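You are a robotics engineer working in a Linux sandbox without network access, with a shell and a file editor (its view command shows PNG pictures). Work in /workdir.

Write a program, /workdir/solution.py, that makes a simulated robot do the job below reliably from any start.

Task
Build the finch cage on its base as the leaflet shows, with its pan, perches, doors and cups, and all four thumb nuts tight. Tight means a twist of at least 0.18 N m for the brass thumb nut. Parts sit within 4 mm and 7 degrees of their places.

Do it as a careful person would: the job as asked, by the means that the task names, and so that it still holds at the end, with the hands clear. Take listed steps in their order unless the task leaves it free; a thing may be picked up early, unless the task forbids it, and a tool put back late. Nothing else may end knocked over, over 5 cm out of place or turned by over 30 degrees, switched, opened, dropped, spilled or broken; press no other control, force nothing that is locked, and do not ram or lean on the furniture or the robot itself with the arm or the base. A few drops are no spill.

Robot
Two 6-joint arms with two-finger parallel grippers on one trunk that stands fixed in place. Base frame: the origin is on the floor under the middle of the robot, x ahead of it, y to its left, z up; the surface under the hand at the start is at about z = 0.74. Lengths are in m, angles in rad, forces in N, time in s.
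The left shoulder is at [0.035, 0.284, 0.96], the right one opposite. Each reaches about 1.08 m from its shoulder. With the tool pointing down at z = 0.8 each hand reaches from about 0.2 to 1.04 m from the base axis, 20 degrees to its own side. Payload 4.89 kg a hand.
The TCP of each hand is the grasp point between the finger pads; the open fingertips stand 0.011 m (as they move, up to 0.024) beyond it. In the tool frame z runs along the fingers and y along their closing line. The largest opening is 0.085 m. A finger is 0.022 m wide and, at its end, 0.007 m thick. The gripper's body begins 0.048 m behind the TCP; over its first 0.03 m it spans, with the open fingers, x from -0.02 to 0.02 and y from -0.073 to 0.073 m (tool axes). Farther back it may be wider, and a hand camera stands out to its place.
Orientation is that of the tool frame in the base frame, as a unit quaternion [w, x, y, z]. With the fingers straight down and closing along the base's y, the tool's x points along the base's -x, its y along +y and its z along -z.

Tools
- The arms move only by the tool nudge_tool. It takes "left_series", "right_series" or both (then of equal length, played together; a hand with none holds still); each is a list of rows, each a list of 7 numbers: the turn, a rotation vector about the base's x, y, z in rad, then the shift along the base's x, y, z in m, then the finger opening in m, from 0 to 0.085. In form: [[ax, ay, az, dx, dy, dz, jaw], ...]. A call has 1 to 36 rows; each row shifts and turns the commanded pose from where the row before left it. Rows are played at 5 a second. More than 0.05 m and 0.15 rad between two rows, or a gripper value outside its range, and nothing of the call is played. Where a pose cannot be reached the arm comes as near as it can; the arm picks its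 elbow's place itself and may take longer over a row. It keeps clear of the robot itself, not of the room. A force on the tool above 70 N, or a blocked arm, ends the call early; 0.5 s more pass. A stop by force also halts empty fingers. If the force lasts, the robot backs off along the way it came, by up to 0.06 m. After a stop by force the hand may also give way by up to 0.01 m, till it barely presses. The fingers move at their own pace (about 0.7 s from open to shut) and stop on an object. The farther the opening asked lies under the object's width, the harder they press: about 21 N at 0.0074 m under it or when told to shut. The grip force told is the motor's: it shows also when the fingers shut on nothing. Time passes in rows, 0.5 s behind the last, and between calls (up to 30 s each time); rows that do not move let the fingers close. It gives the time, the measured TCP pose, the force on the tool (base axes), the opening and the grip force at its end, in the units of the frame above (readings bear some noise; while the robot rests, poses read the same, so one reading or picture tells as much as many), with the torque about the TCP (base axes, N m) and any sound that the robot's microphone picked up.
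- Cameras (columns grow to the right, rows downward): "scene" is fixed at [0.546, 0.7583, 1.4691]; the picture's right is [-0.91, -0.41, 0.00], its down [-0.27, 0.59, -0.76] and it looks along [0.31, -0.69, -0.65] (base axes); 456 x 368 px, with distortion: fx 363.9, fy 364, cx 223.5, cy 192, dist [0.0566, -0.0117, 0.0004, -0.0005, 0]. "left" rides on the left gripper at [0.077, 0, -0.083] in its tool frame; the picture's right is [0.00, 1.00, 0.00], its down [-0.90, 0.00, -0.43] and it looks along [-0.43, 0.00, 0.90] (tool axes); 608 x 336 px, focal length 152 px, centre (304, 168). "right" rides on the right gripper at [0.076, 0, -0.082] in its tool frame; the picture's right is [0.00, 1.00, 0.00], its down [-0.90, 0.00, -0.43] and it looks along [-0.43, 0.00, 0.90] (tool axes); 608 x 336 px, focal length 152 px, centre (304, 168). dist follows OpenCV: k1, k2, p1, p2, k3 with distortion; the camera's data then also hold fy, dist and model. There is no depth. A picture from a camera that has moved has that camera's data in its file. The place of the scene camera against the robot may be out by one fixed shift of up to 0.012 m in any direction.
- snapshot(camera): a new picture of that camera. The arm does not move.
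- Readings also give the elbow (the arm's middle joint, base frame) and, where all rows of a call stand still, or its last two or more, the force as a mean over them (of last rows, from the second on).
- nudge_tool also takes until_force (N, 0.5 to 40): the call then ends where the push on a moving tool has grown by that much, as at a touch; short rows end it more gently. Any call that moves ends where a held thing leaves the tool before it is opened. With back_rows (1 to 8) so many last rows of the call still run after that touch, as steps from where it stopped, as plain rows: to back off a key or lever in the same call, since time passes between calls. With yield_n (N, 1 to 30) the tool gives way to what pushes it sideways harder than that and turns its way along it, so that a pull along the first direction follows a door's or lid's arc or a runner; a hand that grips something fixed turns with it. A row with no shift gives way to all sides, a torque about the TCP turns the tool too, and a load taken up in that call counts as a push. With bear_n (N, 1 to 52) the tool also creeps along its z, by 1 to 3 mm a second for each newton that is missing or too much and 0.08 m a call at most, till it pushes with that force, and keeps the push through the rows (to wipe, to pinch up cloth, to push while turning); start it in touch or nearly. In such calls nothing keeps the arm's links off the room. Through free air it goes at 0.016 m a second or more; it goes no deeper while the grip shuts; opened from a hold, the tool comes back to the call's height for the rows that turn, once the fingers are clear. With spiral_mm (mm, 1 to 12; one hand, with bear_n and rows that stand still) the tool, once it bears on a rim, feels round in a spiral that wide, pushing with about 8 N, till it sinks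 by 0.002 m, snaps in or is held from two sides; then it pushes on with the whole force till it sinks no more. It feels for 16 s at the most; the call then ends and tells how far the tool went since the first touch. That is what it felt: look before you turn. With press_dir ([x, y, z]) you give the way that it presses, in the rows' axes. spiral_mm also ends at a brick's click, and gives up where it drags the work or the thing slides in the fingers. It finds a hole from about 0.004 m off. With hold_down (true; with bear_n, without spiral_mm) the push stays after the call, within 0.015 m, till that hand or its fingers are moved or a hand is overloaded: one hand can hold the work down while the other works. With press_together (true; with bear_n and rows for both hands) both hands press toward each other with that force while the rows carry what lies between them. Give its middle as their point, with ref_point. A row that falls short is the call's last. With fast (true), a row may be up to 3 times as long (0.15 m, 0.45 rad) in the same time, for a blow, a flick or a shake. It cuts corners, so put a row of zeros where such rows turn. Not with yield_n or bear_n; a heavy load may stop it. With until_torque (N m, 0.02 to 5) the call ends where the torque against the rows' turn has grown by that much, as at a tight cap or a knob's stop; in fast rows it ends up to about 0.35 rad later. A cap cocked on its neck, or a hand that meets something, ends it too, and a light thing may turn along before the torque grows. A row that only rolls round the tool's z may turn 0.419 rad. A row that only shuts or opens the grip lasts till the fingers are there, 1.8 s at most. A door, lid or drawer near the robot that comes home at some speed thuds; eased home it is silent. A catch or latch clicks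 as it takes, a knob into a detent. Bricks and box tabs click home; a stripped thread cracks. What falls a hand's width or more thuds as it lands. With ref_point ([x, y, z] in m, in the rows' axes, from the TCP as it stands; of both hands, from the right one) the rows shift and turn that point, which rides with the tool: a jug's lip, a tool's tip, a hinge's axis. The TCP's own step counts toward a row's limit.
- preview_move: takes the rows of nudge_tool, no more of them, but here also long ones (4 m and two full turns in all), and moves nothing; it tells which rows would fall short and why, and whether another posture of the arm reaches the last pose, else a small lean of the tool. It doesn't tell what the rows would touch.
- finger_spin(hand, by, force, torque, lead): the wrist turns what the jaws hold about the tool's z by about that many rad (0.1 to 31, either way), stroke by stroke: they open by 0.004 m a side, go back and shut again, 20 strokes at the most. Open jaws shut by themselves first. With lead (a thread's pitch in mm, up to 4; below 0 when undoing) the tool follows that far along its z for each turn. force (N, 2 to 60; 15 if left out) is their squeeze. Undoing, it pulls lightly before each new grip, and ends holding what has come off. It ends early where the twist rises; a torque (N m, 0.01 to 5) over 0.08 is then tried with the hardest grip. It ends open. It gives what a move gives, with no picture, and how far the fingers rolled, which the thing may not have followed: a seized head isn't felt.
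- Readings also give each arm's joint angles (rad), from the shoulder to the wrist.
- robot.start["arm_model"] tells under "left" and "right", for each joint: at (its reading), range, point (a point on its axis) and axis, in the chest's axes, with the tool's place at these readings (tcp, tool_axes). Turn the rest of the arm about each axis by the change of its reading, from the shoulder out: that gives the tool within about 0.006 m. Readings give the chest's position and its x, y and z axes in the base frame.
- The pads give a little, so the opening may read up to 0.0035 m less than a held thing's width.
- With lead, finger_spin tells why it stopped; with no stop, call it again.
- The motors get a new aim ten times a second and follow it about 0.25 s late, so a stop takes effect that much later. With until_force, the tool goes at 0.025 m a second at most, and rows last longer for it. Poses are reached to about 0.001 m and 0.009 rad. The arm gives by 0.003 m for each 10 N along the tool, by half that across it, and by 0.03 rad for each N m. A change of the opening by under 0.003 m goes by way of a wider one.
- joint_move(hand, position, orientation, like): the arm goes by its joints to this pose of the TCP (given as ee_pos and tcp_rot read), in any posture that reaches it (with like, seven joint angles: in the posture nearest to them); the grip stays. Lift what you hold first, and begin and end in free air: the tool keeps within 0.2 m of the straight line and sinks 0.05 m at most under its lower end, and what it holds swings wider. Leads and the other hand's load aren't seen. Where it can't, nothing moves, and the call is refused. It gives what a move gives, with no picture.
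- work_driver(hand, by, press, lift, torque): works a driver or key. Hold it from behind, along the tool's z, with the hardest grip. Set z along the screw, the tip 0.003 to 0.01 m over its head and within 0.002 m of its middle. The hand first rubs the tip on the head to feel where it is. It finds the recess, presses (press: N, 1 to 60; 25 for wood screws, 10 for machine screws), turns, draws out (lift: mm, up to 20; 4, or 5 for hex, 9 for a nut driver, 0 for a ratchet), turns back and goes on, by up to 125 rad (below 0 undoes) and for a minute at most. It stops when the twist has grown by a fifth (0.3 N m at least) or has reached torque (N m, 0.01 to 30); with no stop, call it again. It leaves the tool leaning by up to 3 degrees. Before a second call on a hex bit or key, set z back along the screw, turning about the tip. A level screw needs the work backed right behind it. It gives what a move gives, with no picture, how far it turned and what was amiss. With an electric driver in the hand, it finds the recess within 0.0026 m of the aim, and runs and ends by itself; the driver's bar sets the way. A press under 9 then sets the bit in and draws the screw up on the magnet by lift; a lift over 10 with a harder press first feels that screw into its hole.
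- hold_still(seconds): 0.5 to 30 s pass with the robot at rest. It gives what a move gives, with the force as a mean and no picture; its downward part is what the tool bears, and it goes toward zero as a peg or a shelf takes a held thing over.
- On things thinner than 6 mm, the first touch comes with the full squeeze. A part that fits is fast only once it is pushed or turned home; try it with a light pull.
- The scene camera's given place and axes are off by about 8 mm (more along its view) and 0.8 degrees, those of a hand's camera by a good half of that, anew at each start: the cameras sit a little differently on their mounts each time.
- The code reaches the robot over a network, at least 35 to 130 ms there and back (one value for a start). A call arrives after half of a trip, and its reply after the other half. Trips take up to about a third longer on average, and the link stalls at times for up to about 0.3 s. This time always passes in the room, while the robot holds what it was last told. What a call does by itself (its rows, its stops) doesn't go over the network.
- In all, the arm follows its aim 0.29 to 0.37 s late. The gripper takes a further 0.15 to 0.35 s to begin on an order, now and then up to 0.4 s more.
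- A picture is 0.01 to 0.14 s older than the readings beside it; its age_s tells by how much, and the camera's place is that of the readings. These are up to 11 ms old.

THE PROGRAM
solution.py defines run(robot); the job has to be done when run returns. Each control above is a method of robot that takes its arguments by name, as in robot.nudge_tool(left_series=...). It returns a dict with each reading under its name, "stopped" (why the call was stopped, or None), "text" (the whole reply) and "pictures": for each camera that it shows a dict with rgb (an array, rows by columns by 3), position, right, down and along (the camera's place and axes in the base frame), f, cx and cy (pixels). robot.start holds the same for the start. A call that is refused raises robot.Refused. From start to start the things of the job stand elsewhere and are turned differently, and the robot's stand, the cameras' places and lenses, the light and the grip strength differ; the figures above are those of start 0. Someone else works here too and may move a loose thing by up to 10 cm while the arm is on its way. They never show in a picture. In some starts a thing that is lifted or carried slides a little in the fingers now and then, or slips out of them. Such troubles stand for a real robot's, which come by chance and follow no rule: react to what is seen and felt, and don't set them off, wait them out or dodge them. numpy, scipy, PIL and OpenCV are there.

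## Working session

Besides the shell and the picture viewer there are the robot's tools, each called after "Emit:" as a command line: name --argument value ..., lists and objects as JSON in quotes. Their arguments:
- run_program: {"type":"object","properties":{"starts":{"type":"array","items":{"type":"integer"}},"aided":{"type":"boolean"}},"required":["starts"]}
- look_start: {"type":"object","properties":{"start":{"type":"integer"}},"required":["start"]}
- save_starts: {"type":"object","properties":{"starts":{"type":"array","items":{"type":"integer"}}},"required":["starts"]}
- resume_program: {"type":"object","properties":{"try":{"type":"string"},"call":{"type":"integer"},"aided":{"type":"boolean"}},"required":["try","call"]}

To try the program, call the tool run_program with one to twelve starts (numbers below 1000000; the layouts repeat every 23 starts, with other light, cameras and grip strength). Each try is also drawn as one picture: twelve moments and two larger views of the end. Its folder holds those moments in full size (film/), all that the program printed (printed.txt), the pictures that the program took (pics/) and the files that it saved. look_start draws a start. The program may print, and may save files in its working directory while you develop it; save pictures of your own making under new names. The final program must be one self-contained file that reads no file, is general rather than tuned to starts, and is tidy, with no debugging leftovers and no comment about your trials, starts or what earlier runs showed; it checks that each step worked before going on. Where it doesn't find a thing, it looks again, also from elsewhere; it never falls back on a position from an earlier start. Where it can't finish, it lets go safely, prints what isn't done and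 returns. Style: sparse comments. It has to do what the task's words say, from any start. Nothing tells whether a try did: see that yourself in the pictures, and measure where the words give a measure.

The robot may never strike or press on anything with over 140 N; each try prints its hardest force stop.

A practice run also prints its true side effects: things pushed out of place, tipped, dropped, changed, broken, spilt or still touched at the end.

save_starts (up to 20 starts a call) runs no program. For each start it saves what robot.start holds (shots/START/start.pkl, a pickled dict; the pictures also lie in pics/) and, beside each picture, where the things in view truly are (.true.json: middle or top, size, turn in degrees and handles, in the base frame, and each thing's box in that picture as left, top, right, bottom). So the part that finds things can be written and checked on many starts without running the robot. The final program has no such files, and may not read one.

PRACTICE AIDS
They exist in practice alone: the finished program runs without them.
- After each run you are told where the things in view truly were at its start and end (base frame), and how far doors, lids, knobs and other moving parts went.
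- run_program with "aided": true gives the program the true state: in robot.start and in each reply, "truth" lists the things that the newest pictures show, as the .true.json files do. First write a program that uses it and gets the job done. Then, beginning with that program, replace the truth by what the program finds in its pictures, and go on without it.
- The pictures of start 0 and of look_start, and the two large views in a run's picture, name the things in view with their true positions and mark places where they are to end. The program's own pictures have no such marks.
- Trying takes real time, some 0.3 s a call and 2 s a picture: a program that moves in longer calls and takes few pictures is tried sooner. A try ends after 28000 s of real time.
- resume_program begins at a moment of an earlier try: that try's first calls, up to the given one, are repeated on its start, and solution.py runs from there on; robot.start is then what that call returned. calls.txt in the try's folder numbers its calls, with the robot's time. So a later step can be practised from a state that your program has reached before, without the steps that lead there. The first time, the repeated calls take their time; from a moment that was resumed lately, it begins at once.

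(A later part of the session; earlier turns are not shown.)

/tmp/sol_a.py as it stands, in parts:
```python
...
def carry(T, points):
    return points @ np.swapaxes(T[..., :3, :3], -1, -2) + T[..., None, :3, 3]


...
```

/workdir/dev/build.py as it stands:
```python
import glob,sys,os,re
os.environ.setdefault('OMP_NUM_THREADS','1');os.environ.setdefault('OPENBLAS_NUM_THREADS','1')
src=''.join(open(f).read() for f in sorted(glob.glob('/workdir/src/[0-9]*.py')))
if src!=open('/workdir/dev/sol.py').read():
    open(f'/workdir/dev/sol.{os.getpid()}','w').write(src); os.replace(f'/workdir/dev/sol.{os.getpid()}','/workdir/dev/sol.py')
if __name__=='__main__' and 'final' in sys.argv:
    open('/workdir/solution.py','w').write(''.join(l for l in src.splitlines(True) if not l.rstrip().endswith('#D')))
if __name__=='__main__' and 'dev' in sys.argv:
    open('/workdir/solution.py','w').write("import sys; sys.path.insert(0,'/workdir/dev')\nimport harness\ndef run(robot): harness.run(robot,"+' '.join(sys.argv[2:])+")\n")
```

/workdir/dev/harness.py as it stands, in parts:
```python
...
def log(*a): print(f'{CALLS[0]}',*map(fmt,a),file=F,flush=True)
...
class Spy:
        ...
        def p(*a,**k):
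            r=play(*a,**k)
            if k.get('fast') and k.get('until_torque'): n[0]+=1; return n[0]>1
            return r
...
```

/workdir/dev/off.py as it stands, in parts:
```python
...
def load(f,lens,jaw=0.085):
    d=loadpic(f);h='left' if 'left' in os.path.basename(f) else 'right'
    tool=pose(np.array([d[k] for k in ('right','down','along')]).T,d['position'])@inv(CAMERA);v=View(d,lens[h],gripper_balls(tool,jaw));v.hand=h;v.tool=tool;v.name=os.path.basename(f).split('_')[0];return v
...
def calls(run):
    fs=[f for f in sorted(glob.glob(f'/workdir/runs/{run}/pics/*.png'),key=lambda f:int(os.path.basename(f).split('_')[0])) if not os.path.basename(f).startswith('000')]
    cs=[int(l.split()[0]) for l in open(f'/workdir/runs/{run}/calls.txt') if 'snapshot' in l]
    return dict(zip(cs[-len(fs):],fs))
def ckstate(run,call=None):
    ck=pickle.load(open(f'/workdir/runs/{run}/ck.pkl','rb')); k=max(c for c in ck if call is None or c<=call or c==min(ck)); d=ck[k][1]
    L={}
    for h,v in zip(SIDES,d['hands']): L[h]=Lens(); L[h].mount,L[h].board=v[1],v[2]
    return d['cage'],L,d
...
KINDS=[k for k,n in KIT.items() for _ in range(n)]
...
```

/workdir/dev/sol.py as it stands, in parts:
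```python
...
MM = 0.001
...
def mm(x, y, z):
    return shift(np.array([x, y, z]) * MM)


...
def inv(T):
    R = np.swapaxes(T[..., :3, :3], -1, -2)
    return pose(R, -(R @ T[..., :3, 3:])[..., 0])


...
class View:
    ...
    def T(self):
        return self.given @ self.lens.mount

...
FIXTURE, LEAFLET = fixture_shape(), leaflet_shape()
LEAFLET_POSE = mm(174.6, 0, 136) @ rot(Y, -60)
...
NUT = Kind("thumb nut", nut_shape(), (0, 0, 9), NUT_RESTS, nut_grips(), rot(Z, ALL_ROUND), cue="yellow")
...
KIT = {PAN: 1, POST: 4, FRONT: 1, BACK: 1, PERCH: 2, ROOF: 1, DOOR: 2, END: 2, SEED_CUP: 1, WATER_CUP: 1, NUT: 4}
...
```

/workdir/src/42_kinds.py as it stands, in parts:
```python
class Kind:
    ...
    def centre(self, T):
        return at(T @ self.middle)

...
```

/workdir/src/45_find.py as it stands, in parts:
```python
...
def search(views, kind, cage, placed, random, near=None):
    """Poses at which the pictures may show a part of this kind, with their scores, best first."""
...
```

```bash
cd /workdir; cat src/80_build.py; cat dev/harness.py
```

```text
# ---------------------------------------------------------------- building

PITCH = 0.001
TWISTS = (0.3, 0.21)  # N m: what a nut is tightened to, and what will do if the pads slip before that
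SWEEP_STEP = 8


class Builder(Handler):
    def __init__(self, robot):
        super().__init__(robot)
        self.steps = leaflet()
        self.seats = sum(self.steps, [])
        self.doubtful = []

    def build(self):
        for step in self.steps:
            patience = 4 + 2 * len(step)
            while seats := [seat for seat in step if not seat.done]:
                checkpoint(self, seats)  #D
                try:
                    self.add(seats)
                except Trouble as trouble:
                    log("TROUBLE", trouble)  #D
                    patience -= 1
                    if not patience:
                        raise
                    print(f"Trying again: {trouble}.")

    def add(self, seats):
        """Fills one of these seats."""
        seat = next((seat for seat in seats if seat.part), None)
        if seat is None:
            hand = next((hand for hand in self.hands if hand.held), None) or self.pick_up(seats)
            for _ in range(3):
                costs = [self.berths(hand, hand.held, seat, inv(hand.grip)[None], np.array([hand.width]), 0.3)[0]
                         for seat in seats]
                if hand.hold["firm"] and np.isfinite(costs).any():
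                    break
                hand = self.hand_over(hand, seats)
            else:
                raise Trouble(f"no good grip on the {hand.held.kind.name}")
            k, twin = np.unravel_index(np.argmin(costs + FAR_SEAT_COST * np.arange(len(seats))[:, None]), np.shape(costs))
            seat = seats[k]
            self.put_in(hand, seat, seat.kind.twins[twin])
        if seat.thread:
            if not (self.tighten(seat) and self.in_place(seat)):
                self.doubtful.append(seat)
        elif not self.in_place(seat):
            seat.vacate()
            raise Trouble(f"the {seat.name} is not in its place")
        seat.done = True

    def put_in(self, hand, seat, twin):
        def home():
            return self.target(seat) @ twin @ inv(hand.grip)

        part, R = hand.held, self.cage[:3, :3]
        log("put", seat.name, hand.name, "tool z", home()[:3, 2], "x", home()[:3, 0])  #D
        self.park(hand.other)
        self.go(hand, shift(R @ seat.hover) @ home())
        if not seat.thread:
            self.watch(hand, [home(), backed(home(), APPROACH), shift(-seat.run / 2 * R @ seat.way) @ home()])
        self.take_measure(hand, seat)
        if np.isinf(self.berths(hand, part, seat, (twin @ inv(hand.grip))[None], np.array([hand.width]), 0)[0, 0]):
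            raise Trouble(f"the {part.kind.name} has shifted in the fingers")
        if not (self.start_thread if seat.thread else self.feel_in)(hand, seat, home):
            self.slide(hand, shift(R @ seat.hover) @ home())
            raise Trouble(f"the {seat.name} would not go in")
        part.T, part.built, seat.part = self.target(seat), True, part
        self.let_go(hand)

    def take_measure(self, hand, seat):
        views = [self.snap(hand)] if seat.thread else self.snap_both()
        self.measure(hand, views)
        self.follow_base(views)
        if seat.host:
            host = seat.host.part
            pivot = shift(host.kind.centre(host.T))
            host.T = fit(views, host.kind, host.T, self.placed(host), 0.8 * host.kind.play, pivot, 3)[1]

    def feel_in(self, hand, seat, home):
        """Feels for the seat's mouth and slides the part home. Tells whether it got there."""
        R = self.cage[:3, :3]
        way = R @ seat.way
        across = np.array([np.cross(way, R[:, 1]), R[:, 1]])

        def to_go():
            return (at(home()) - at(hand.T)) @ way

        short = 0.004
        for k, aside in enumerate(seat.probes @ across):
            mouth = shift(aside - (seat.run + 0.004) * way) @ home()
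            self.feel(hand, mouth, 3, 0.005)
            if norm(across @ (at(hand.T) - at(mouth))) > 0.4 * seat.slop:
                self.slide(hand, mouth, yield_n=30)
            self.feel(hand, shift((seat.catch + 0.007) * way) @ mouth, 2.5, 0.0013)
            log("probe", k, (seat.run - to_go()) * 1e3, show(self, seat.kind, 0, hand.T @ hand.grip)[4:])  #D
            if seat.run - to_go() > seat.catch:
                for force in (4, 8):
                    if to_go() > 0.0015:
                        self.feel(hand, shift(aside / 2 + 0.002 * way) @ home(), force, 0.005)
                log("left", to_go() * 1e3)  #D
                if to_go() < short:
                    return True
                short += 0.004
            self.slide(hand, shift(min(to_go() - seat.run - 0.005, -0.003) * way) @ hand.T, 0.01, yield_n=30)
            if k % 5 == 3 or seat.kind.size > 0.06:
                if seat.host:
                    self.slide(hand, shift(R @ seat.hover) @ home())
                self.take_measure(hand, seat)
        return False

    def start_thread(self, hand, seat, home):
        """Feels a nut onto its stud and gives it a first turn. Tells whether it runs."""
        def on_stud():
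            return all(self.feel(hand, T, 3, 0.001) for T in shift(np.outer(both(0.002), X)) @ hand.T)

        for width in (5, 8):
            self.feel(hand, shift((seat.run + 0.007) * Z) @ home(), 3, 0.005)
            self.feel(hand, shift(-0.002 * Z) @ home(), 2, 0.002)
            log("touch", (at(hand.T) - at(home())) * 1e3)  #D
            caught = hand.T[2, 3] < home()[2, 3] + 0.0015 and on_stud()
            if not caught:
                self.play(hand, [hand.T] * 2, bear_n=4, spiral_mm=width, press_dir=[0, 0, -1])
                log("spiral", (at(hand.T) - at(home())) * 1e3)  #D
            if caught or on_stud():
                start = hand.T
                if not self.play(hand, self.sweep(hand, seat, start[None], True)[1:12], until_torque=TWISTS[-1]):
                    return True
                self.slide(hand, start)
            self.feel(hand, shift(0.01 * Z) @ hand.T, 6)
            self.take_measure(hand, seat)
        return False

    def in_place(self, seat):
        """Whether the part sits in its place; looks from nearer by if the first look leaves a doubt."""
        part, kind, target = seat.part, seat.kind, self.target(seat)
        for look in (self.snap_both, lambda: self.look(kind.points(target), 2)):
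            score, T = fit(look(), kind, target, self.placed(part), kind.play, shift(kind.centre(target)), 3)
            log("check", seat.name, score, (kind.centre(T) - kind.centre(target)) * 1e3, rotvec(T @ inv(target)) / DEG, show(self, kind, 0, target)[4:])  #D
            if score > LIKELY and norm(kind.centre(T) - kind.centre(target)) < 0.004:
                return True
        return False

    def sweep(self, hand, seat, tools, from_here=False):
        """The longest clockwise swing about the nut's stud that one of these tool poses allows."""
        T = about(at(self.target(seat)), rot(Z, -np.arange(0, 360, SWEEP_STEP))) @ tools[:, None]
        opening = NUT_WIDTH + RELEASE
        world = self.world(hand, seat.part, other_at=hand.other.rest)
        free = hand.effort([(T, opening), (shift(0.02 * Z) @ T, opening)], world) < 2.5
        joints = solve_arm(hand.side, T)[0]
        joined = free & np.roll(free, -1, 1) & (abs(np.roll(joints, -1, 1) - joints).max(-1) < 0.45)
        steps = sum(np.cumprod([np.roll(joined, -k, 1) for k in range(T.shape[1] - 1)], 0))
        k, first = (0, 0) if from_here else np.unravel_index(steps.argmax(), steps.shape)
        return np.roll(T[k], -first, 0)[:max(steps[k, first], 2) + 1]

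    def tighten(self, seat):
        """Runs the nut down its stud stroke by stroke, then twists it. Tells whether it is tight."""
        def raised(poses, by=0):
            return shift(np.multiply.outer(np.maximum(seat.proud + by, 0), Z)) @ poses

        tools = self.cage @ seat.T @ mm(0, 0, 1.5) @ nut_grips()[0]["tool"][::2]
        sweep, hand = max(((self.sweep(h, seat, tools), h) for h in self.hands), key=lambda s: len(s[0]))
        sink = np.arange(len(sweep)) * SWEEP_STEP / 360 * PITCH
        log("sweep", hand.name, len(sweep), sweep[0, :3, 2])  #D
        self.park(hand.other)
        self.go(hand, raised(sweep[0], 0.022), NUT_WIDTH + RELEASE)
        self.feel(hand, raised(sweep[0]), 4, 0.005)
        try:
            while seat.proud > -2 * PITCH:
                self.set_jaw(hand, NUT_WIDTH - SQUEEZE)
                if not feels_like(hand.width, NUT_WIDTH):
                    seat.vacate()
                    raise Trouble(f"the {seat.name} has come off its stud")
                snug = self.play(hand, raised(sweep, -sink)[:0:-3][::-1], fast=True, until_torque=TWISTS[-1])
                reached = apart(sweep, hand.T)[1].argmin()
                seat.proud -= max(sink[reached], 0.2 * PITCH)
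                self.play(hand, [hand.T, *raised(sweep[:reached + 1:3][::-1])], NUT_WIDTH + RELEASE, fast=True)
                if (snug or seat.proud < 0) and self.twist_tight(hand, raised(sweep[0]), at(seat.part.T)):
                    log("tight at", seat.proud * 1e3)  #D
                    seat.proud = 0
                    seat.part.T = self.target(seat)
                    return True
            return False
        finally:
            self.set_jaw(hand, NUT_WIDTH + RELEASE)
            self.slide(hand, shift(0.025 * Z) @ hand.T, 0.012)

    def twist_tight(self, hand, start, stud):
        for torque in TWISTS:
            self.slide(hand, start, yield_n=30)
            self.set_jaw(hand, NUT_WIDTH - SQUEEZE)
            stopped = self.play(hand, about(stud, rot(Z, -np.arange(2, 41, 2))) @ hand.T, until_torque=torque)
            log("twist", torque, stopped, apart(start, hand.T)[1] / DEG, hand.torque * 100)  #D
            self.set_jaw(hand, NUT_WIDTH + RELEASE)
            if stopped:
                return True
        self.slide(hand, start)
        return False

    def withdraw(self):
        for hand in sorted(self.hands, key=lambda hand: hand.held is None):
            try:
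                if hand.held:
                    self.set_down(hand)
                self.park(hand)
            except Trouble as trouble:
                print(f"While withdrawing: {trouble}.")


def run(robot):
    builder = Builder(robot)
    try:
        builder.survey()
        builder.build()
    except Trouble as trouble:
        print(f"Giving up: {trouble}.")
    builder.withdraw()
    missing = [seat.name for seat in builder.seats if not seat.done or seat in builder.doubtful]
    print("Not done: " + ", ".join(missing) + "." if missing else "The cage is built and its nuts are tight.")
# development wrapper: logging, checkpoints, resume
import build,sol,pickle,glob,time,os,traceback
from sol import *
cv2.setNumThreads(1)
F=None; NOW=[0.0]; CALLS=[0]; QUIET=False
def fmt(a):
    if isinstance(a,(float,np.floating)): return f'{a:.2f}'
    if isinstance(a,np.ndarray): return fmt(float(a)) if a.ndim==0 else '['+' '.join(f'{v:.1f}' for v in a.ravel())+']'
    return str(a)
def log(*a): print(f'{CALLS[0]}',*map(fmt,a),file=F,flush=True)
def log_move(s,h,path,rep,opt):
    if QUIET: return
    C=s.cage if s.cage is not None else np.eye(4)
    extra=[l[:160] for l in rep.get('text','').split('\n') if l and not l.startswith(('hardest','left_','right_','chest','time_s','left joints','right joints','stopped'))]
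    st=rep['stopped']; st='' if not st else 'F!' if 'force on the tool changed' in st else 'T!' if 'torque grew' in st else 'STOP '+st[15:100]
    log('  mv',f"{NOW[0]:.0f}s",h.name[0],len(path)-1,''.join(k[0]+k[-5:][0]+str(v) for k,v in opt.items() if k!='yield_n'),at(inv(C)@h.T)*1e3,'e',(at(h.T)-at(path[-1]))*1e3,apart(h.T,path[-1])[1]/DEG,'F',h.force,f'w{h.width*1e3:.1f}',st,*['NOTE '+e for e in extra])
    if h.held and TRUTH:
        D=[t for t in TRUTH if h.held.kind.name.split()[0] in t['name'].split() and t.get('centre')]; m=boxmid(h.held.kind,h.T@h.grip)
        if D:
            c=carry(inv(h.T),np.array([min(D,key=lambda t:norm(m-t['centre']))['centre']]))[0]*1e3; k=(id(h.held),h.name)
            if INH.get('k')==k and 2.2<norm(c-INH['c'])<40: log('MOVED in hand',c-INH['c'],'down is',-h.T[2,:3]); INH['c']=c
            if INH.get('k')!=k and norm(carry(h.T,c[None]*MM)[0]-m)<.02 and len(path)>3: INH.update(k=k,c=c)
    if h.held and not INH.get('f') : INH['f']=1; log('gripforce',rep[h.name+'_gripper_force'])
TRUTH=[]; INH={}
def boxmid(kind,T):
    B=kind.shape.boxes; return carry(T,((B[:,:3]-B[:,3:6]).min(0)+(B[:,:3]+B[:,3:6]).max(0))[None]/2)[0]
def err(kind,T):
    D=[boxmid(kind,T)-t['centre'] for t in TRUTH if kind.name.split()[0] in t['name'].split() and t.get('centre')]
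    return 'E'+str((min(D,key=norm)*1e3).round().astype(int).tolist()) if D else ''
def show_slip(pivot,T,U):
    D=inv(pivot)@U@inv(T)@pivot; return fmt(np.r_[at(D)*1e3,rotvec(D)/DEG])
def log_measure(s,h,views):
    if not QUIET: pickle.dump(dict(call=CALLS[0],hand=h.name,T=h.T,width=h.width,views=[(v.call,v.balls) for v in views],state=state(s),truth=list(TRUTH)),open('meas.pkl','ab'))
_snap=Rig.snap
def snap(s,h):
    v=_snap(s,h); v.call=CALLS[0]; return v
Rig.snap=snap
def show(s,kind,score,T): return '-' if T is None else f"{score:.2f}{(kind.centre(inv(s.cage)@T)*1e3).round().astype(int).tolist()}t{np.arccos(min(1,T[2,2]))/DEG:.0f}{err(kind,T)}".replace(' ','')
def show_grip(s,g,T): return f"at{fmt(at(g['held'])*1e3)} z{fmt(g['held'][:3,2])} skew{apart(g['tool'],g['held'])[1]/DEG:.0f} open{g['opening']*1e3:.0f} world z{fmt((T@g['tool'])[:3,2])} x{fmt((T@g['tool'])[:3,0])}"
class Enough(BaseException): pass
UNTIL=[None]; LIMIT=[1e9]; DONE=[-1]; GUARD=[130]
def state(b):
    P=b.parts; ix=lambda p: None if p is None else P.index(p)
    return dict(calls=CALLS[0],cage=b.cage,parts=[{k:v for k,v in vars(p).items() if k!='kind'} for p in P],seats=[(ix(s.part),s.done,s.proud) for s in b.seats],
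        hands=[(h.jaw,h.lens.mount,h.lens.board,ix(h.held),h.grip,h.hold,h.anchor) for h in b.hands])
def restore(b,d):
    P=b.parts; b.cage=d['cage']; b.unseen=[]; CALLS[0]=d['calls']
    for p,v in zip(P,d['parts']): vars(p).update(v)
    for s,(i,done,proud) in zip(b.seats,d['seats']): s.part=None if i is None else P[i]; s.done=done; s.proud=proud
    for h,v in zip(b.hands,d['hands']): h.jaw,h.lens.mount,h.lens.board,i,h.grip,h.hold,h.anchor=v; h.held=None if i is None else P[i]
CK={}
def key(b): return (round(NOW[0],1),*np.r_[at(b.hands[0].T),at(b.hands[1].T)].round(3))
def checkpoint(b,seats):
    log('==',seats[0].name,f'{NOW[0]:.0f}s cpu{time.process_time():.0f}',time.strftime('%H:%M'))
    if not QUIET:
        CK[CALLS[0]]=(key(b),state(b)); pickle.dump(CK,open('ck.pkl','wb'))
    if sum(s.done for s in b.seats)>DONE[0] and not QUIET: DONE[0]=sum(s.done for s in b.seats); LIMIT[0]=CALLS[0]+GUARD[0]+90*(seats[0].kind is NUT)
    if UNTIL[0] and UNTIL[0] in seats[0].name: raise Enough
for n in ('log','log_measure','show_slip','log_move','show','show_grip','checkpoint'): setattr(sol,n,globals()[n])
class Spy:
    def __init__(s,r): s.r=r; s.start=dict(r.start); s.Refused=r.Refused
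    def __getattr__(s,n):
        def call(**kw):
            CALLS[0]+=1; rep=getattr(s.r,n)(**kw); NOW[0]=rep.get('time_s',NOW[0])
            if CALLS[0]>LIMIT[0]: log('GUARD'); raise Enough
            if rep.get('truth'): TRUTH[:]=rep['truth']; print(CALLS[0],[(t['name'],t.get('centre'),t.get('yaw'),t.get('tilt')) for t in rep['truth']],file=open('truth.txt','a'))
            return rep
        return call
def shorten(b):
    tighten,play=b.tighten,b.play
    def short(seat):
        if sum(s.done for s in b.seats if s.thread)==3: return tighten(seat)
        n=[0]
        def p(*a,**k):
            r=play(*a,**k)
            if k.get('fast') and k.get('until_torque'): n[0]+=1; return n[0]>1
            return r
        b.play=p; b.twist_tight=lambda *a: True
        try: tighten(seat)
        finally: del b.play,b.twist_tight
        seat.proud=.0052; seat.part.T=b.target(seat); return True
    b.tighten=short
def run(robot,until=None,resume=None,then=None,guard=130,quick=False):
    global F
    F=open('log.txt','w'); UNTIL[0]=until; GUARD[0]=guard; robot=Spy(robot)
    if resume and 'left_ee_pos' not in robot.start: robot.start=robot.hold_still(seconds=0.5); extra=1
    else: extra=0
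    b=Builder(robot)
    if quick: shorten(b)
    try:
        try:
            if resume: restore(b,pickle.load(open(f'/workdir/runs/{resume[0]}/ck.pkl','rb'))[resume[1]][1]); CALLS[0]+=extra
            else: b.survey()
            if then: then(b)
            else: b.build()
        except Trouble as t: log('GIVEUP',t)
        b.withdraw()
    except Enough: pass
    except Exception: log('CRASH',traceback.format_exc())
    import resource
    log('END',f'{NOW[0]:.0f}s cpu{time.process_time():.0f} mem{resource.getrusage(0).ru_maxrss//1024}','missing',[s.name for s in b.seats if not s.done][:2])
```

```bash
cd /workdir; cat dev/off.py dev/stock.py dev/fake.py dev/an.py dev/build.py dev/ed.py; cat /tmp/stock.txt | cut -c1-200 | head -70
```

```text
# offline helpers
import build,json,glob,os,sys,time,pickle
from sol import *
cv2.setNumThreads(1)
np.set_printoptions(precision=2,suppress=True,linewidth=200)
def loadpic(f):
    d=json.load(open(f[:-4]+'.json'));d['rgb']=cv2.imread(f)[...,::-1].copy();return d
def load(f,lens,jaw=0.085):
    d=loadpic(f);h='left' if 'left' in os.path.basename(f) else 'right'
    tool=pose(np.array([d[k] for k in ('right','down','along')]).T,d['position'])@inv(CAMERA);v=View(d,lens[h],gripper_balls(tool,jaw));v.hand=h;v.tool=tool;v.name=os.path.basename(f).split('_')[0];return v
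def views(run,ids=None,mount=None,lens=None,jaw=0.085):
    if lens is None:
        lens={h:Lens() for h in SIDES}
        for h in SIDES:
            if mount: lens[h].mount=mount[h]
    fs=[f for f in sorted(glob.glob(f'/workdir/runs/{run}/pics/*.png'),key=lambda f:(int(os.path.basename(f).split('_')[0]),f)) if 'scene' not in f and (ids is None or int(os.path.basename(f).split('_')[0]) in ids)]
    return [load(f,lens,jaw) for f in fs]
def draw(v,items,s=3,placed=(),crop=None,gain=1,pad=15):
    im=cv2.resize(v.rgb[...,::-1],None,fx=s,fy=s,interpolation=cv2.INTER_CUBIC);U=[]
    if gain!=1: im=(255*(im/255.)**(1/gain)).astype(np.uint8)
    for k,(sh,T) in enumerate(items):
        m=shown(v,sh,T,placed)
        if not len(m):continue
        uv=trace(v,m,inv(v.T)@T)[0];U.append(uv)
        for u in uv: cv2.circle(im,tuple(((u+.5)*s*4-2).round().astype(int).tolist()),4,[(0,255,0),(255,0,255),(255,255,0)][k%3],-1,cv2.LINE_AA,2)
    if crop=='auto':
        if not U: return im[:10,:10]
        U=np.vstack(U);crop=[*np.maximum(U.min(0)-pad,0),*(U.max(0)+pad)]
    if crop is not None: x0,y0,x1,y1=[int(c*s) for c in crop];im=im[y0:y1,x0:x1]
    im=im[::-1,::-1].copy();cv2.putText(im,str(getattr(v,'name','')),(3,14),0,0.5,(0,255,255),1);return im
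def save(rows,f='/tmp/a.png'):
    def pad(i,h,w): return cv2.copyMakeBorder(i,0,h-i.shape[0],0,w-i.shape[1],0)
    rows=[np.hstack([pad(i,max(j.shape[0] for j in r),i.shape[1]+4) for i in r]) for r in rows]
    cv2.imwrite(f,np.vstack([pad(r,r.shape[0]+4,max(j.shape[1] for j in rows)) for r in rows]))
def flow(ims,f='/tmp/a.png',W=1850):
    rows=[[]]
    for i in ims:
        if rows[-1] and sum(j.shape[1] for j in rows[-1])+i.shape[1]>W: rows.append([])
        rows[-1].append(i)
    save(rows,f)
def rect(v,T,r1,r2,s=5,g=10,gain=1,ax=(X,Y)):
    a,b=np.meshgrid(np.arange(r1[0],r1[1],1/s),np.arange(r2[1],r2[0],-1/s))
    uv=v.project(carry(T,(a[...,None]*ax[0]+b[...,None]*ax[1])*MM)).astype(np.float32);im=cv2.remap(v.rgb[...,::-1],uv[...,0],uv[...,1],cv2.INTER_CUBIC)
    im=(255*(im/255.)**(1/gain)).astype(np.uint8)
    for x in range(int(np.ceil(r1[0]/g))*g,r1[1],g):
        U=int((x-r1[0])*s)
        if x%(2*g)==0 or s*g>45:cv2.putText(im,str(x),(U-10,12),0,0.4,(0,255,0),1)
        for y in range(int(np.ceil(r2[0]/g))*g,r2[1],g):
            V=int((r2[1]-y)*s);cv2.drawMarker(im,(U,V),(0,255,0),cv2.MARKER_CROSS,4);cv2.putText(im,str(y),(0,V+4),0,0.4,(0,255,0),1)
    return im
def trueC(n):
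    c=[x for x in truth(n) if 'pan' in x['name']][0]['centre']; return np.array([c[0]+.165,c[1],.752])
def truth(n):
    import alltruth; return alltruth.truth(n%23)
def prep(run,n=None):
    V=views(run,ids=range(66 if int(run[:3])>=15 else 999))[:n+2*(int(run[:3])>=15)]; f=f'/tmp/cal_{run}.pkl'
    if os.path.exists(f):
        C,M=pickle.load(open(f,'rb'))
        for v in V: v.lens.mount=M[v.hand]
    else:
        C,s=find_base(V[2:6] if int(run[:3])>=15 else V[:4],np.random.default_rng(0)); C=calibrate(V,C,.6,(5,3,2)); C=calibrate(V,C,.3,(2,1.5))
        pickle.dump((C,{v.hand:v.lens.mount for v in V}),open(f,'wb'))
    learn_board_colour(V,C); return V,C
def calls(run):
    fs=[f for f in sorted(glob.glob(f'/workdir/runs/{run}/pics/*.png'),key=lambda f:int(os.path.basename(f).split('_')[0])) if not os.path.basename(f).startswith('000')]
    cs=[int(l.split()[0]) for l in open(f'/workdir/runs/{run}/calls.txt') if 'snapshot' in l]
    return dict(zip(cs[-len(fs):],fs))
def ckstate(run,call=None):
    ck=pickle.load(open(f'/workdir/runs/{run}/ck.pkl','rb')); k=max(c for c in ck if call is None or c<=call or c==min(ck)); d=ck[k][1]
    L={}
    for h,v in zip(SIDES,d['hands']): L[h]=Lens(); L[h].mount,L[h].board=v[1],v[2]
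    return d['cage'],L,d
def records(run):
    f=open(f'/workdir/runs/{run}/meas.pkl','rb'); R=[]
    while 1:
        try: R.append(pickle.load(f))
        except EOFError: return R
KINDS=[k for k,n in KIT.items() for _ in range(n)]
def boxmid(kind,T):
    B=kind.shape.boxes; return carry(T,((B[:,:3]-B[:,3:6]).min(0)+(B[:,:3]+B[:,3:6]).max(0))[None]/2)[0]
def true_mid(kind,T,truth):
    D=[np.array(t['centre']) for t in truth if kind.name.split()[0] in t['name'].split() and t.get('centre')]
    return min(D,key=lambda c:norm(c-boxmid(kind,T))) if D else np.full(3,np.nan)
def boxes(v,im,B,T,s,col=(0,255,255)):
    sg=grid((-1,1),(-1,1),(-1,1))
    for b in B:
        P=carry(T,b[:3]+sg*b[3:6])
        if carry(inv(v.T),P)[:,2].min()<.02 or b[3:6].max()>.1: continue
        U=(v.size-1-v.project(P)+.5)*s
        for i in range(8):
            for j in range(i):
                if (sg[i]!=sg[j]).sum()==1: cv2.line(im,tuple(U[i].astype(int).tolist()),tuple(U[j].astype(int).tolist()),col,1,cv2.LINE_AA)
    return im
def recviews(run,m,c=None):
    c=c or calls(run); L={}
    for h,v in zip(SIDES,m['state']['hands']): L[h]=Lens(); L[h].mount,L[h].board=v[1],v[2]
    V=[]
    for k,b in m['views']: v=load(c[k],L); v.balls=b; v.name=k; V.append(v)
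    return V
def recplaced(m):
    d=m['state']; C=d['cage']; held=[h[3] for h in d['hands']]
    return [(FIXTURE.boxes,C),(LEAFLET.boxes,C@LEAFLET_POSE)]+[(k.shape.boxes,p['T']) for i,(k,p) in enumerate(zip(KINDS,d['parts'])) if p['T'] is not None and i not in held]
# run take_stock offline on survey pictures; compare with truth; save layouts to dev/layouts.pkl
from off import *
import harness,re
harness.F=open('/dev/null','w')
class R0:
    start=pickle.load(open('/workdir/shots/0/start.pkl','rb')); Refused=RuntimeError
KEY={'pan':'pan','post':'post','front':'front','back':'back','perch':'perch','roof':'roof','door':'door','end':'end','yellow cup':'yellow','blue cup':'blue'}
def boxmid(kind,T):
    B=kind.shape.boxes; return carry(T,((B[:,:3]-B[:,3:6]).min(0)+(B[:,:3]+B[:,3:6]).max(0))[None]/2)[0]
if __name__=='__main__':
  for run in sys.argv[1:]:
    n=int(run.split('start')[1])%23; V,C=prep(run,26); b=Builder(R0); b.cage=C; b.unseen=[]; t=time.time(); b.take_stock(V); out=[]
    for p in b.parts:
        if p.T is None: out.append('NO '+p.kind.name); continue
        if p.kind.name in KEY:
            d,tt=min((norm(boxmid(p.kind,p.T)-x['centre']),x['tilt']) for x in truth(n) if KEY[p.kind.name] in x['name'].split())
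            tilt=np.arccos(min(1,p.T[2,2]))/DEG
            if d>.003 or (abs(tilt-tt)>3 and p.kind is not PERCH): out.append(f'{p.kind.name} off {d*1e3:.0f} t{tilt:.0f}/{tt}')
    print(run,f'{time.time()-t:.0f}s',(at(C)-trueC(n))*1e3,rotvec(C)*1e3,out,flush=True)
    os.makedirs('layouts',exist_ok=True); pickle.dump((C,[p.T for p in b.parts]),open(f'layouts/{n}.pkl','wb'))
# kinematic test of the planner: python3 fake.py layout.. 
from off import *
import harness,traceback
from harness import log
import sol
class Fake:
    Refused=RuntimeError
    def __init__(s):
        s.start=dict(pickle.load(open('/workdir/shots/0/start.pkl','rb'))); s.t=0; s.state=dict(s.start); s.b=None; s.turned=0
    def nudge_tool(s,**kw):
        for h in SIDES:
            if h+'_series' in kw:
                w,x,y,z=s.state[h+'_tcp_rot']; T=pose(Rotation.from_quat([x,y,z,w]).as_matrix(),s.state[h+'_ee_pos']); stop=None
                for r in kw[h+'_series']:
                    k=3 if kw.get('fast') else 1
                    assert norm(r[:3])<=.15*k and norm(r[3:6])<=.05*k,r
                    s.t+=.2
                    if 'until_torque' in kw:
                        s.turned+=norm(r[:3])
                        if s.turned>6.1*2*np.pi: stop='torque grew'; break
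                    T=pose((turn(r[:3])@T)[:3,:3],at(T)+r[3:6])
                hand=[x for x in s.b.hands if x.name==h][0]
                q=Rotation.from_matrix(T[:3,:3]).as_quat(); s.state[h+'_tcp_rot']=[q[3],*q[:3]]; s.state[h+'_ee_pos']=at(T)
                W=[w for w in WIDTHS if abs(max(0,w-SQUEEZE)-r[6])<1e-6]
                s.state[h+'_width']=r[6] if not W else hand.hold['width'] if hand.held else s.want if s.want in W else W[0]
        s.t+=.7
        return dict(s.state,stopped=stop,time_s=s.t)
WIDTHS=sorted({float(w) for k in KIT for w in k.grips['width']})
class B(Builder):
    def snap(s,h): return type('V',(),dict(T=h.T@CAMERA))
    def locate(s,p):
        if p.T is None:
            if p.fell_from is None: raise Trouble('unknown')
            p.T=s.lastT; p.fell_from=None
        v=s.look(p.kind.points(p.T),2)
        if len(v)<2: s.notes.append('fewviews '+p.kind.name)
        return v
    def confirm(s,*a): pass
    def measure(s,*a): pass
    def follow_base(s,*a): pass
    def refit(s,*a): return 1
    def check(s,*a): pass
    def let_go(s,h): s.lastT=h.T@h.grip; super().let_go(h)
    def close_on(s,h,p,T,g): s.fake.want=float(g['width']); s.fake.turned=0; super().close_on(h,p,T,g)
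    def hand_over(s,g,seats): s.notes.append('HO:'+g.held.kind.name); return super().hand_over(g,seats)
    def aim(s,*a):
        r=super().aim(*a)
        if not r: s.notes.append('noaim')
        elif a[0].other.held: log('watch',norm(at(a[0].T@CAMERA)-a[1].mean(0)),unit(at(a[0].T@CAMERA)-a[1].mean(0))@a[0].other.T[:3,1])
        return r
    def add(s,seats):
        try: super().add(seats)
        except Trouble as t:
            if os.environ.get('DBG'): raise KeyError(s)
            s.notes.append(f'[{seats[0].name}: {t}]'); raise
def make(n):
    f=Fake(); b=B(harness.Spy(f)); f.b=b; b.fake=f; b.notes=[]; b.unseen=[]
    b.cage,Ts=pickle.load(open(f'/workdir/dev/layouts/{n}.pkl','rb'))
    for p,T in zip(b.parts,Ts): p.T=T
    return b
def skip(b,seats):
    for h in b.hands: h.held=None
    for s in seats:
        if not s.part: s.part=[p for p in b.parts if p.kind is s.kind and not p.built][0]
        s.part.T=b.target(s); s.part.built=s.done=True
sol.print=lambda *a:None
harness.QUIET=True
if __name__=='__main__':
  only=[a for a in sys.argv[1:] if not a.isdigit()]
  for n in [a for a in sys.argv[1:] if a.isdigit()]:
    harness.F=open(f'/tmp/fake{n}.log','w'); b=make(n); t=time.time(); allseats=b.seats
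    for g in list(b.steps):
        b.seats=g; b.steps=[g]; kind=g[0].kind
        if not only or any(o in kind.name for o in only):
            try: b.build()
            except Trouble: b.notes.append('FAILED '+kind.name)
        skip(b,b.seats)
    print(n,f'cpu{time.time()-t:.0f} sim{b.fake.t:.0f}',*[k+(f'x{c}' if (c:=len(list(g)))>1 else '') for k,g in itertools.groupby(b.notes)],flush=True)
# python3 dev/an.py RUN.. -> anomalies only
import sys,re
for run in sys.argv[1:]:
    print('#####',run); step=''; out=[]
    for l in open(f'/workdir/runs/{run}/log.txt'):
        l=l.rstrip(); w=l.split()
        if len(w)<2: continue
        E=re.search(r'E\[(-?\d+),(-?\d+),(-?\d+)\]',l); big=E and max(abs(int(x)) for x in E.groups())>=3
        if w[1]=='==': step=l; continue
        odd=(w[1] in('TROUBLE','GIVEUP','GUARD','CRASH','END','tour','cage','tight','twist','spiral') or (('STOP' in l or 'NOTE' in l) and 'it sank' not in l) or 'SLID' in l or (w[1]=='probe' and w[2]!='0') or (w[1]=='left' and abs(float(w[2]))>2)
            or (big and w[1] in('track','confirm','inhand','check','stock')) or (w[1]=='check' and float(w[[i for i,x in enumerate(w) if re.match(r'\d\.\d\d$',x)][0]])<.55) or 'MOVED' in l or not w[0].isdigit())
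        if odd:
            if step: print(step); step=''
            print('  ',l[:170])
import glob,sys,os,re
os.environ.setdefault('OMP_NUM_THREADS','1');os.environ.setdefault('OPENBLAS_NUM_THREADS','1')
src=''.join(open(f).read() for f in sorted(glob.glob('/workdir/src/[0-9]*.py')))
if src!=open('/workdir/dev/sol.py').read():
    open(f'/workdir/dev/sol.{os.getpid()}','w').write(src); os.replace(f'/workdir/dev/sol.{os.getpid()}','/workdir/dev/sol.py')
if __name__=='__main__' and 'final' in sys.argv:
    open('/workdir/solution.py','w').write(''.join(l for l in src.splitlines(True) if not l.rstrip().endswith('#D')))
if __name__=='__main__' and 'dev' in sys.argv:
    open('/workdir/solution.py','w').write("import sys; sys.path.insert(0,'/workdir/dev')\nimport harness\ndef run(robot): harness.run(robot,"+' '.join(sys.argv[2:])+")\n")
import glob
def ed(n,*pairs):
    f=glob.glob(f'/workdir/src/{n}_*.py')[0]; s=open(f).read()
    for p in pairs:
        if len(p)==2:
            assert s.count(p[0])>=1,('missing',p[0][:60]); assert s.count(p[0])==1,('many',p[0][:60]); s=s.replace(p[0],p[1])
        else:
            a=s.index(p[0]); b=s.index(p[1],a+1) if p[1] else len(s); s=s[:a]+p[2]+s[b:]
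    open(f,'w').write(s)
007_start1 47s [ 0.71  0.27 -0.77] [ 0.22 -0.26  0.42] ['perch off 4 t0/90']
007_start13 44s [ 0.02 -0.97 -0.04] [ 0.04 -0.27  1.57] ['end off 12 t34/90']
007_start14 46s [ 0.18 -0.57 -0.5 ] [-0.04 -0.17  1.09] ['yellow cup off 4 t0/0']
007_start17 47s [ 0.88 -0.8  -0.14] [-0.02 -0.22  0.77] []
007_start18 42s [-0.55 -0.29 -0.88] [ 0.01 -0.13  2.08] ['end off 411 t61/50']
007_start21 52s [ 0.21 -0.39 -0.28] [ 0.18 -0.17  0.43] []
007_start22 96s [-0.25  0.45 -1.12] [ 0.13 -0.15  1.74] ['post off 4 t0/0', 'door off 7 t56/60']
007_start3 44s [ 0.11  0.08 -0.93] [ 0.21 -0.28  1.49] []
007_start4 44s [ 0.7   0.06 -0.5 ] [ 0.19 -0.32  0.35] []
007_start5 47s [ 0.95 -1.07 -0.61] [ 0.07 -0.37  0.29] []
007_start7 64s [ 0.36  0.31 -0.5 ] [ 0.28 -0.31  0.59] []
007_start9 33s [ 0.15 -0.24 -0.08] [ 0.13 -0.32  0.81] ['door off 3 t66/60']
016_start0 37s [-0.24  0.   -0.77] [-0.04 -0.28  1.32] []
016_start2 48s [-0.43  0.27 -0.87] [ 0.15 -0.2   1.19] ['door off 20 t100/42']
016_start6 43s [ 0.48 -0.06 -0.26] [ 0.1  -0.35  0.8 ] []
016_start8 46s [-0.33  0.26 -0.98] [-0.14 -0.28  1.12] ['door off 9 t93/60', 'yellow cup off 5 t0/0']
017_start10 45s [ 0.21 -0.33 -0.69] [ 0.19 -0.21  0.93] ['door off 30 t9/90']
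017_start11 46s [-0.2   0.49 -0.57] [ 0.18 -0.24  2.02] []
017_start12 49s [ 0.16 -0.78 -0.43] [ 0.04 -0.43  0.71] []
017_start15 45s [ 0.99 -1.03 -0.48] [ 0.16 -0.51  0.87] []
018_start16 50s [ 0.15 -0.25 -0.26] [ 0.3  -0.39  0.9 ] []
018_start19 47s [-0.08 -0.22 -0.68] [-0.01 -0.26  1.73] []
018_start20 40s [-0.07  0.5  -1.2 ] [ 0.29 -0.13  1.31] []
```

```bash
cd /workdir/dev; cp -r layouts layouts_old; cp /tmp/stock.txt /tmp/stock_old.txt; python3 - <<'E'
from off import *
print({k.name:len(k.grips) for k in KIT})
E
(python3 stock.py 007_start{1,3,4,5,7,9,13,14,17,18,21,22} > /tmp/stockA.txt 2>&1 &) ; 
cat > /tmp/t1.py <<'E'
from off import *
import harness
def test(run,lo,hi,near,floor=0):
    c=calls(run); C,L,d=ckstate(run,lo)
    V=[load(c[k],L,0.06) for k in c if lo<=k<=hi]
    placed=[(FIXTURE.boxes,C),(LEAFLET.boxes,C@LEAFLET_POSE)]+[(k.shape.boxes,p['T']) for k,p in zip(KINDS,d['parts']) if p['T'] is not None and (k is not NUT or p['built'])]
    t=time.time()
    f=search(V,NUT,C@mm(0,0,floor),placed,np.random.default_rng(0),None if near is None else carry(C,np.array([near])*MM)[0])
    print(run,lo,hi,len(V),f'{time.time()-t:.1f}s',[(round(s,2),(NUT.centre(inv(C)@T)*1e3).round().tolist(),T[:3,2].round(2).tolist()) for s,T in f[:4]])
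    return V,f,placed
if __name__=='__main__':
  for run in ('022_start20','022_start10'):
    print(run); os.system(f"grep -v ' mv ' /workdir/runs/{run}/log.txt | sed -n '/thumb nut/,$p' | cut -c1-150 | head -70")
E
python3 - < /tmp/t1.py
```

```text
{'pan': 16, 'post': 360, 'front': 1342, 'back': 1436, 'perch': 288, 'roof': 124, 'door': 384, 'end': 1504, 'yellow cup': 40, 'blue cup': 40, 'thumb nut': 180}
52 stock thumb nut 0.85[-235,-121,9]t0 0.80[-176,183,9]t0 0.79[-40,154,9]t0 0.79[-36,-192,9]t0 0.53[-196,455,1]t81
52 == pan 70s cpu43 20:08
57 track pan 0.68[-166,0,12]t1E[-1,1,0]
57 pick pan left 0.53 at[-21.4 0.0 28.6] z[0.3 0.0 -1.0] skew0 open38 world z[0.3 -0.0 -1.0] x[-1.0 0.0 -0.3]
59 confirm 0.68 True 0.66[-166,0,12]t1E[-1,1,0]
62 gripforce 38.80
62 put pan left tool z [0.3 0.0 -1.0] x [-1.0 -0.0 -0.3]
66 inhand 2 0.70 [-1.0 -0.1 0.5 -0.2 0.3 0.2]  0.70 [-1.1 -0.0 0.6 -0.2 0.3 0.2] [-167,0,36]t0E[0,0,-1]
66 base 0.70 0.71 [-0.0 -0.7 -0.0]
68 probe 0 16.09 [-140,0,19]t0E[0,0,-1]
69 left -0.66
73 check pan 0.70 [-0.5 -0.7 -0.4] [-0.3 -0.6 -0.3] [-31,0,18]t0E[0,0,0]
73 == rear left post 143s cpu45 20:10
78 track post 0.70[6,225,72]t0E[1,0,-1]
78 pick post left 1.59 at[5.9 0.0 133.4] z[-0.6 0.0 -0.8] skew0 open34 world z[-0.0 -0.6 -0.8] x[-0.0 -0.8 0.6]
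80 confirm 0.70 False 0.21[6,225,72]t0E[1,0,-1]
83 put rear left post left tool z [0.6 0.0 -0.8] x [0.8 0.0 0.6]
88 inhand 2 0.67 [0.3 -0.0 0.2 -0.0 -0.1 0.0]  0.67 [0.7 -0.0 0.2 -0.0 -0.3 0.0] [66,100,285]t0E[0,0,-1]
88 base 0.72 0.75 [-0.3 0.6 -0.0]
90 probe 0 18.19 [65,100,245]t0E[-1,0,-1]
91 left 0.31
95 check rear left post 0.70 [-0.5 0.7 -0.3] [-0.7 0.3 -1.8] [65,100,102]t0E[0,0,-1]
95 == rear right post 199s cpu47 20:12
100 track post 0.71[5,-225,72]t0E[0,0,-1]
100 pick post right 1.57 at[5.9 0.0 133.4] z[-0.6 0.0 -0.8] skew0 open34 world z[-0.0 0.6 -0.8] x[-0.0 0.8 0.6]
102 confirm 0.71 False 0.16[5,-225,72]t0E[0,0,-1]
105 put rear right post right tool z [0.6 0.0 -0.8] x [0.8 0.0 0.6]
110 inhand 2 0.67 [0.1 -0.0 -0.1 -0.0 0.2 -0.0]  0.71 [0.5 -0.0 -1.1 -0.0 0.5 -0.0] [66,-100,286]t0E[0,0,0]
110 base 0.73 0.75 [-0.2 -0.4 -0.0]
112 probe 0 19.85 [66,-100,243]t0E[1,-1,-1]
113 left 0.75
117 check rear right post 0.72 [0.8 0.0 -0.6] [0.5 -0.4 -1.1] [65,-100,102]t0E[-1,1,-2]
117 == front left post 255s cpu48 20:14
122 track post 0.67[6,286,72]t0E[1,0,-1]
122 pick post left 0.65 at[7.9 0.0 116.6] z[-0.8 0.0 -0.6] skew0 open34 world z[0.8 -0.0 -0.6] x[-0.6 0.0 -0.8]
124 confirm 0.67 True 0.73[6,286,72]t0E[0,0,-1]
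127 put front left post left tool z [0.8 0.0 -0.6] x [-0.6 -0.0 -0.8]
131 inhand 2 0.73 [-0.0 -0.0 -0.0 -0.1 -0.0 0.1]  0.72 [0.8 0.0 -0.7 -0.1 -0.8 0.1] [-65,100,285]t0E[0,0,-1]
131 base 0.78 0.78 [0.2 0.2 -0.0]
133 probe 0 18.15 [-65,100,245]t0E[1,0,-1]
134 left 0.45
138 check front left post 0.77 [-0.2 -0.9 -1.0] [0.1 -0.3 -1.1] [-65,100,102]t0E[1,1,-1]
138 == front right post 304s cpu50 20:15
143 track post 0.74[5,-288,72]t0E[0,0,-1]
143 pick post right 0.65 at[7.9 0.0 116.6] z[-0.8 0.0 -0.6] skew0 open34 world z[0.8 0.0 -0.6] x[-0.6 -0.0 -0.8]
145 confirm 0.74 True 0.81[5,-288,72]t0E[0,0,-1]
148 put front right post right tool z [0.8 0.0 -0.6] x [-0.6 -0.0 -0.8]
152 inhand 2 0.81 [0.3 -0.0 0.0 -0.0 0.0 -0.0]  0.81 [0.4 0.1 0.1 -0.1 -0.0 -0.2] [-65,-100,285]t1E[-1,0,-2]
152 base 0.75 0.79 [0.5 -0.3 0.0]
154 probe 0 19.44 [-64,-100,244]t0E[-1,-1,-2]
155 left -0.04
159 check front right post 0.81 [0.8 -0.9 0.5] [0.1 0.0 -0.2] [-65,-100,102]t0E[-1,0,-2]
159 == back 350s cpu52 20:17
164 track back 0.59[167,333,69]t3E[0,0,-1]
164 pick back left 1.53 at[-44.5 -23.8 110.8] z[0.0 0.5 -0.9] skew0 open35 world z[0.5 0.0 -0.9] x[-0.9 0.0 -0.5]
166 confirm 0.64 True 0.61[167,332,69]t3E[0,0,-1]
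169 put back left tool z [0.4 0.0 -0.9] x [-0.9 -0.0 -0.4]
173 inhand 2 0.62 [-0.2 -0.1 -0.1 0.1 0.2 -0.0]  0.61 [-0.5 -0.0 1.6 0.1 0.1 0.0] [58,0,273]t0E[-1,0,-1]
173 base 0.83 0.85 [-0.3 0.2 -0.0]
175 probe 0 12.17 [65,0,231]t0E[0,1,-1]
176 left 1.04
180 check back 0.63 [0.2 -0.4 -1.1] [0.5 0.2 0.8] [65,0,103]t0E[1,1,-2]
180 == front 391s cpu54 20:18
185 track front 0.69[93,333,69]t4E[2,0,-1]
185 pick front left 0.73 at[0.0 23.1 52.4] z[0.0 -0.5 -0.9] skew0 open50 world z[0.5 0.0 -0.8] x[-0.8 0.0 -0.5]
187 confirm 0.72 True 0.67[93,333,69]t5E[2,0,-1]
190 put front left tool z [0.5 0.0 -0.9] x [-0.9 -0.0 -0.5]
194 inhand 2 0.60 [-0.4 0.0 -0.2 -0.0 0.1 0.0]  0.60 [-0.4 0.0 -0.9 0.3 2.3 0.1] [-65,0,272]t0E[0,0,-1]
194 base 0.75 0.76 [0.4 0.1 -0.0]
196 probe 0 1.43 [-65,0,242]t1E[0,0,-1]
52 stock thumb nut 0.85[-66,184,9]t0 0.84[-240,-175,9]t0 0.80[4,-346,9]t0 0.71[-256,-117,1]t55 0.53[50,452,5]t82
98 stock pan 0.81[-165,1,11]t0E[0,0,0] 0.59[-21,2,39]t7E[144,1,27]
98 stock post 0.74[5,226,72]t0E[0,0,-1] 0.73[4,-225,72]t0E[0,-1,-1] 0.72[5,287,72]t0E[0,0,-1] 0.69[5,-287,72]t0E[0,-1,-1] 0.45[179,315,10]t90E[174,27,
98 stock front 0.67[92,333,70]t3E[1,0,0]
98 stock back 0.65[167,333,69]t3E[0,0,-1]
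98 stock perch 0.69[-156,-264,16]t0E[1,0,-1] 0.65[-91,-265,16]t0E[1,0,-2]
98 stock roof 0.81[178,-363,7]t0E[0,-1,-1]
98 stock door 0.72[-230,296,21]t91E[0,0,-1] 0.55[56,278,20]t91E[1,-4,-2] 0.53[21,-28,32]t55E[-40,-311,12]
98 stock end 0.72[-189,-486,26]t58E[0,-1,0] 0.67[-81,396,41]t66E[1,0,0] 0.36[255,-320,32]t134E[426,157,9]
98 stock yellow cup 0.72[25,457,7]t0E[0,-1,-1] 0.35[-229,-169,13]t81E[-254,-626,5]
98 stock blue cup 0.64[-206,-268,19]t0E[0,-1,-1] 0.26[-176,-254,21]t87E[30,14,1]
98 stock thumb nut 0.86[-66,184,9]t0 0.81[3,-346,9]t0 0.62[-242,-175,8]t116 0.52[-252,-116,0]t102 0.50[50,471,3]t97
98 == pan 168s cpu90 20:12
102 track pan 0.77[-165,0,11]t1E[0,0,0]
102 pick pan right 0.51 at[-21.4 0.0 28.6] z[0.3 0.0 -1.0] skew0 open38 world z[0.3 -0.0 -1.0] x[-1.0 0.0 -0.3]
104 confirm 0.77 True 0.70[-165,0,11]t1E[0,0,0]
107 gripforce 36.90
107 put pan right tool z [0.3 0.0 -1.0] x [-1.0 -0.0 -0.3]
111 inhand 2 0.70 [0.3 -0.0 -0.7 -0.1 0.0 -0.1]  0.71 [0.2 -0.0 -0.7 -0.2 0.0 -0.2] [-169,1,36]t0E[-1,0,0]
111 base 0.73 0.76 [-0.0 0.6 0.0]
114 probe 0 17.77 [-138,1,21]t0E[-1,0,0]
115 left 0.40
119 check pan 0.79 [-0.2 -2.0 -0.9] [-0.2 -0.3 -0.1] [-31,0,18]t0E[0,2,1]
119 == rear left post 237s cpu91 20:13
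124 track post 0.53[5,226,72]t0E[0,1,-1]
124 near 0.59[10,263,72]t0E[5,-24,-1] 0.58[81,40,72]t0E[76,-185,-1]
128 track post 0.49[8,266,72]t0E[3,-22,-1]
128 near 0.61[113,352,72]t0E[108,64,-1] 0.61[7,225,72]t0E[2,-1,-1]
132 track post 0.53[114,352,72]t0E[109,65,-1]
132 near 0.58[139,384,72]t0E[134,96,-1] 0.55[98,411,72]t0E[93,123,-1]
138 track post -
138 near 0.64[5,225,72]t0E[0,-1,-1] 0.58[31,242,72]t0E[26,16,-1]
142 track post 0.72[6,225,72]t0E[1,0,-1]
142 pick post right 1.16 at[6.6 0.0 117.9] z[-0.6 0.0 -0.8] skew0 open34 world z[-0.0 0.6 -0.8] x[-0.0 0.8 0.6]
145 confirm 0.72 False 0.13[6,225,72]t0E[1,0,-1]
148 put rear left post right tool z [0.6 0.0 -0.8] x [0.8 0.0 0.6]
153 inhand 2 0.73 [0.0 0.0 -0.0 0.0 0.3 0.0]  0.75 [0.9 0.1 -0.0 0.3 -0.3 -0.2] [66,100,285]t0E[0,0,-1]
153 base 0.77 0.80 [-0.3 -0.6 -0.0]
155 probe 0 19.45 [65,100,244]t0E[0,0,0]
156 left 0.45
160 check rear left post 0.61 [-0.1 0.3 0.1] [-0.4 0.0 -0.3] [65,100,102]t0E[0,0,-1]
160 == rear right post 334s cpu101 20:16
165 track post 0.69[5,-224,72]t0E[0,0,-1]
165 pick post right 1.10 at[3.5 0.0 119.7] z[-0.3 0.0 -0.9] skew0 open34 world z[0.0 -0.3 -0.9] x[-0.0 0.9 -0.3]
168 confirm 0.69 True 0.85[5,-224,72]t0E[0,0,-1]
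171 put rear right post right tool z [0.3 0.0 -0.9] x [-0.9 -0.0 -0.3]
175 inhand 2 0.71 [-0.3 -0.3 -0.1 0.2 -0.1 -0.1]  0.71 [0.1 -0.1 1.8 0.5 0.2 -0.2] [67,-100,286]t0E[0,0,-1]
175 base 0.80 0.81 [0.0 0.3 0.0]
177 probe 0 19.09 [65,-100,244]t0E[0,0,-1]
178 left 0.31
182 check rear right post 0.78 [-0.3 -0.6 -0.5] [-0.0 0.1 -1.7] [65,-100,102]t0E[0,0,-1]
182 == front left post 388s cpu103 20:18
187 track post 0.69[6,289,72]t0E[1,2,-1]
187 pick post left 0.66 at[7.9 0.0 116.6] z[-0.8 0.0 -0.6] skew0 open34 world z[0.8 0.1 -0.6] x[-0.6 -0.1 -0.8]
189 confirm 0.69 True 0.49[6,289,72]t0E[1,2,-1]
192 put front left post left tool z [0.8 0.0 -0.6] x [-0.6 -0.0 -0.8]
196 inhand 2 0.60 [0.3 -0.2 -0.5 0.1 0.1 -0.1]  0.64 [2.4 0.0 -0.6 -0.1 -0.5 -0.8] [-66,100,287]t0E[2,0,0]
196 base 0.67 0.85 [0.9 -0.4 0.0]
198 probe 0 17.80 [-64,100,245]t0E[2,-1,-1]
199 left 0.30
203 check front left post 0.77 [0.6 -0.1 -0.2] [-0.0 -0.2 -0.5] [-65,100,102]t0E[0,-1,-1]
203 == front right post 434s cpu105 20:20
208 track post 0.67[5,-286,72]t0E[0,1,-1]
208 pick post right 0.65 at[7.9 0.0 116.6] z[-0.8 0.0 -0.6] skew0 open34 world z[0.8 0.1 -0.6] x[-0.6 -0.1 -0.8]
210 confirm 0.67 True 0.85[5,-286,72]t0E[0,0,-1]
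213 put front right post right tool z [0.8 0.0 -0.6] x [-0.6 -0.0 -0.8]
217 inhand 2 0.70 [0.2 -0.3 -0.7 0.1 0.4 -0.2]  0.70 [2.0 -0.1 -0.6 0.4 -0.4 0.0] [-65,-101,284]t0E[0,-1,-1]
217 base 0.80 0.81 [-0.0 0.2 -0.0]
220 probe 0 1.69 [-65,-100,261]t0E[0,-1,-1]
223 inhand 2 0.74 [0.2 -0.2 -0.5 0.0 -0.0 -0.1]  0.74 [0.9 -0.3 -1.0 0.0 -0.6 -0.2] [-65,-100,268]t1E[1,-1,-1]
022_start20
022_start10cut: write error: Broken pipe
```

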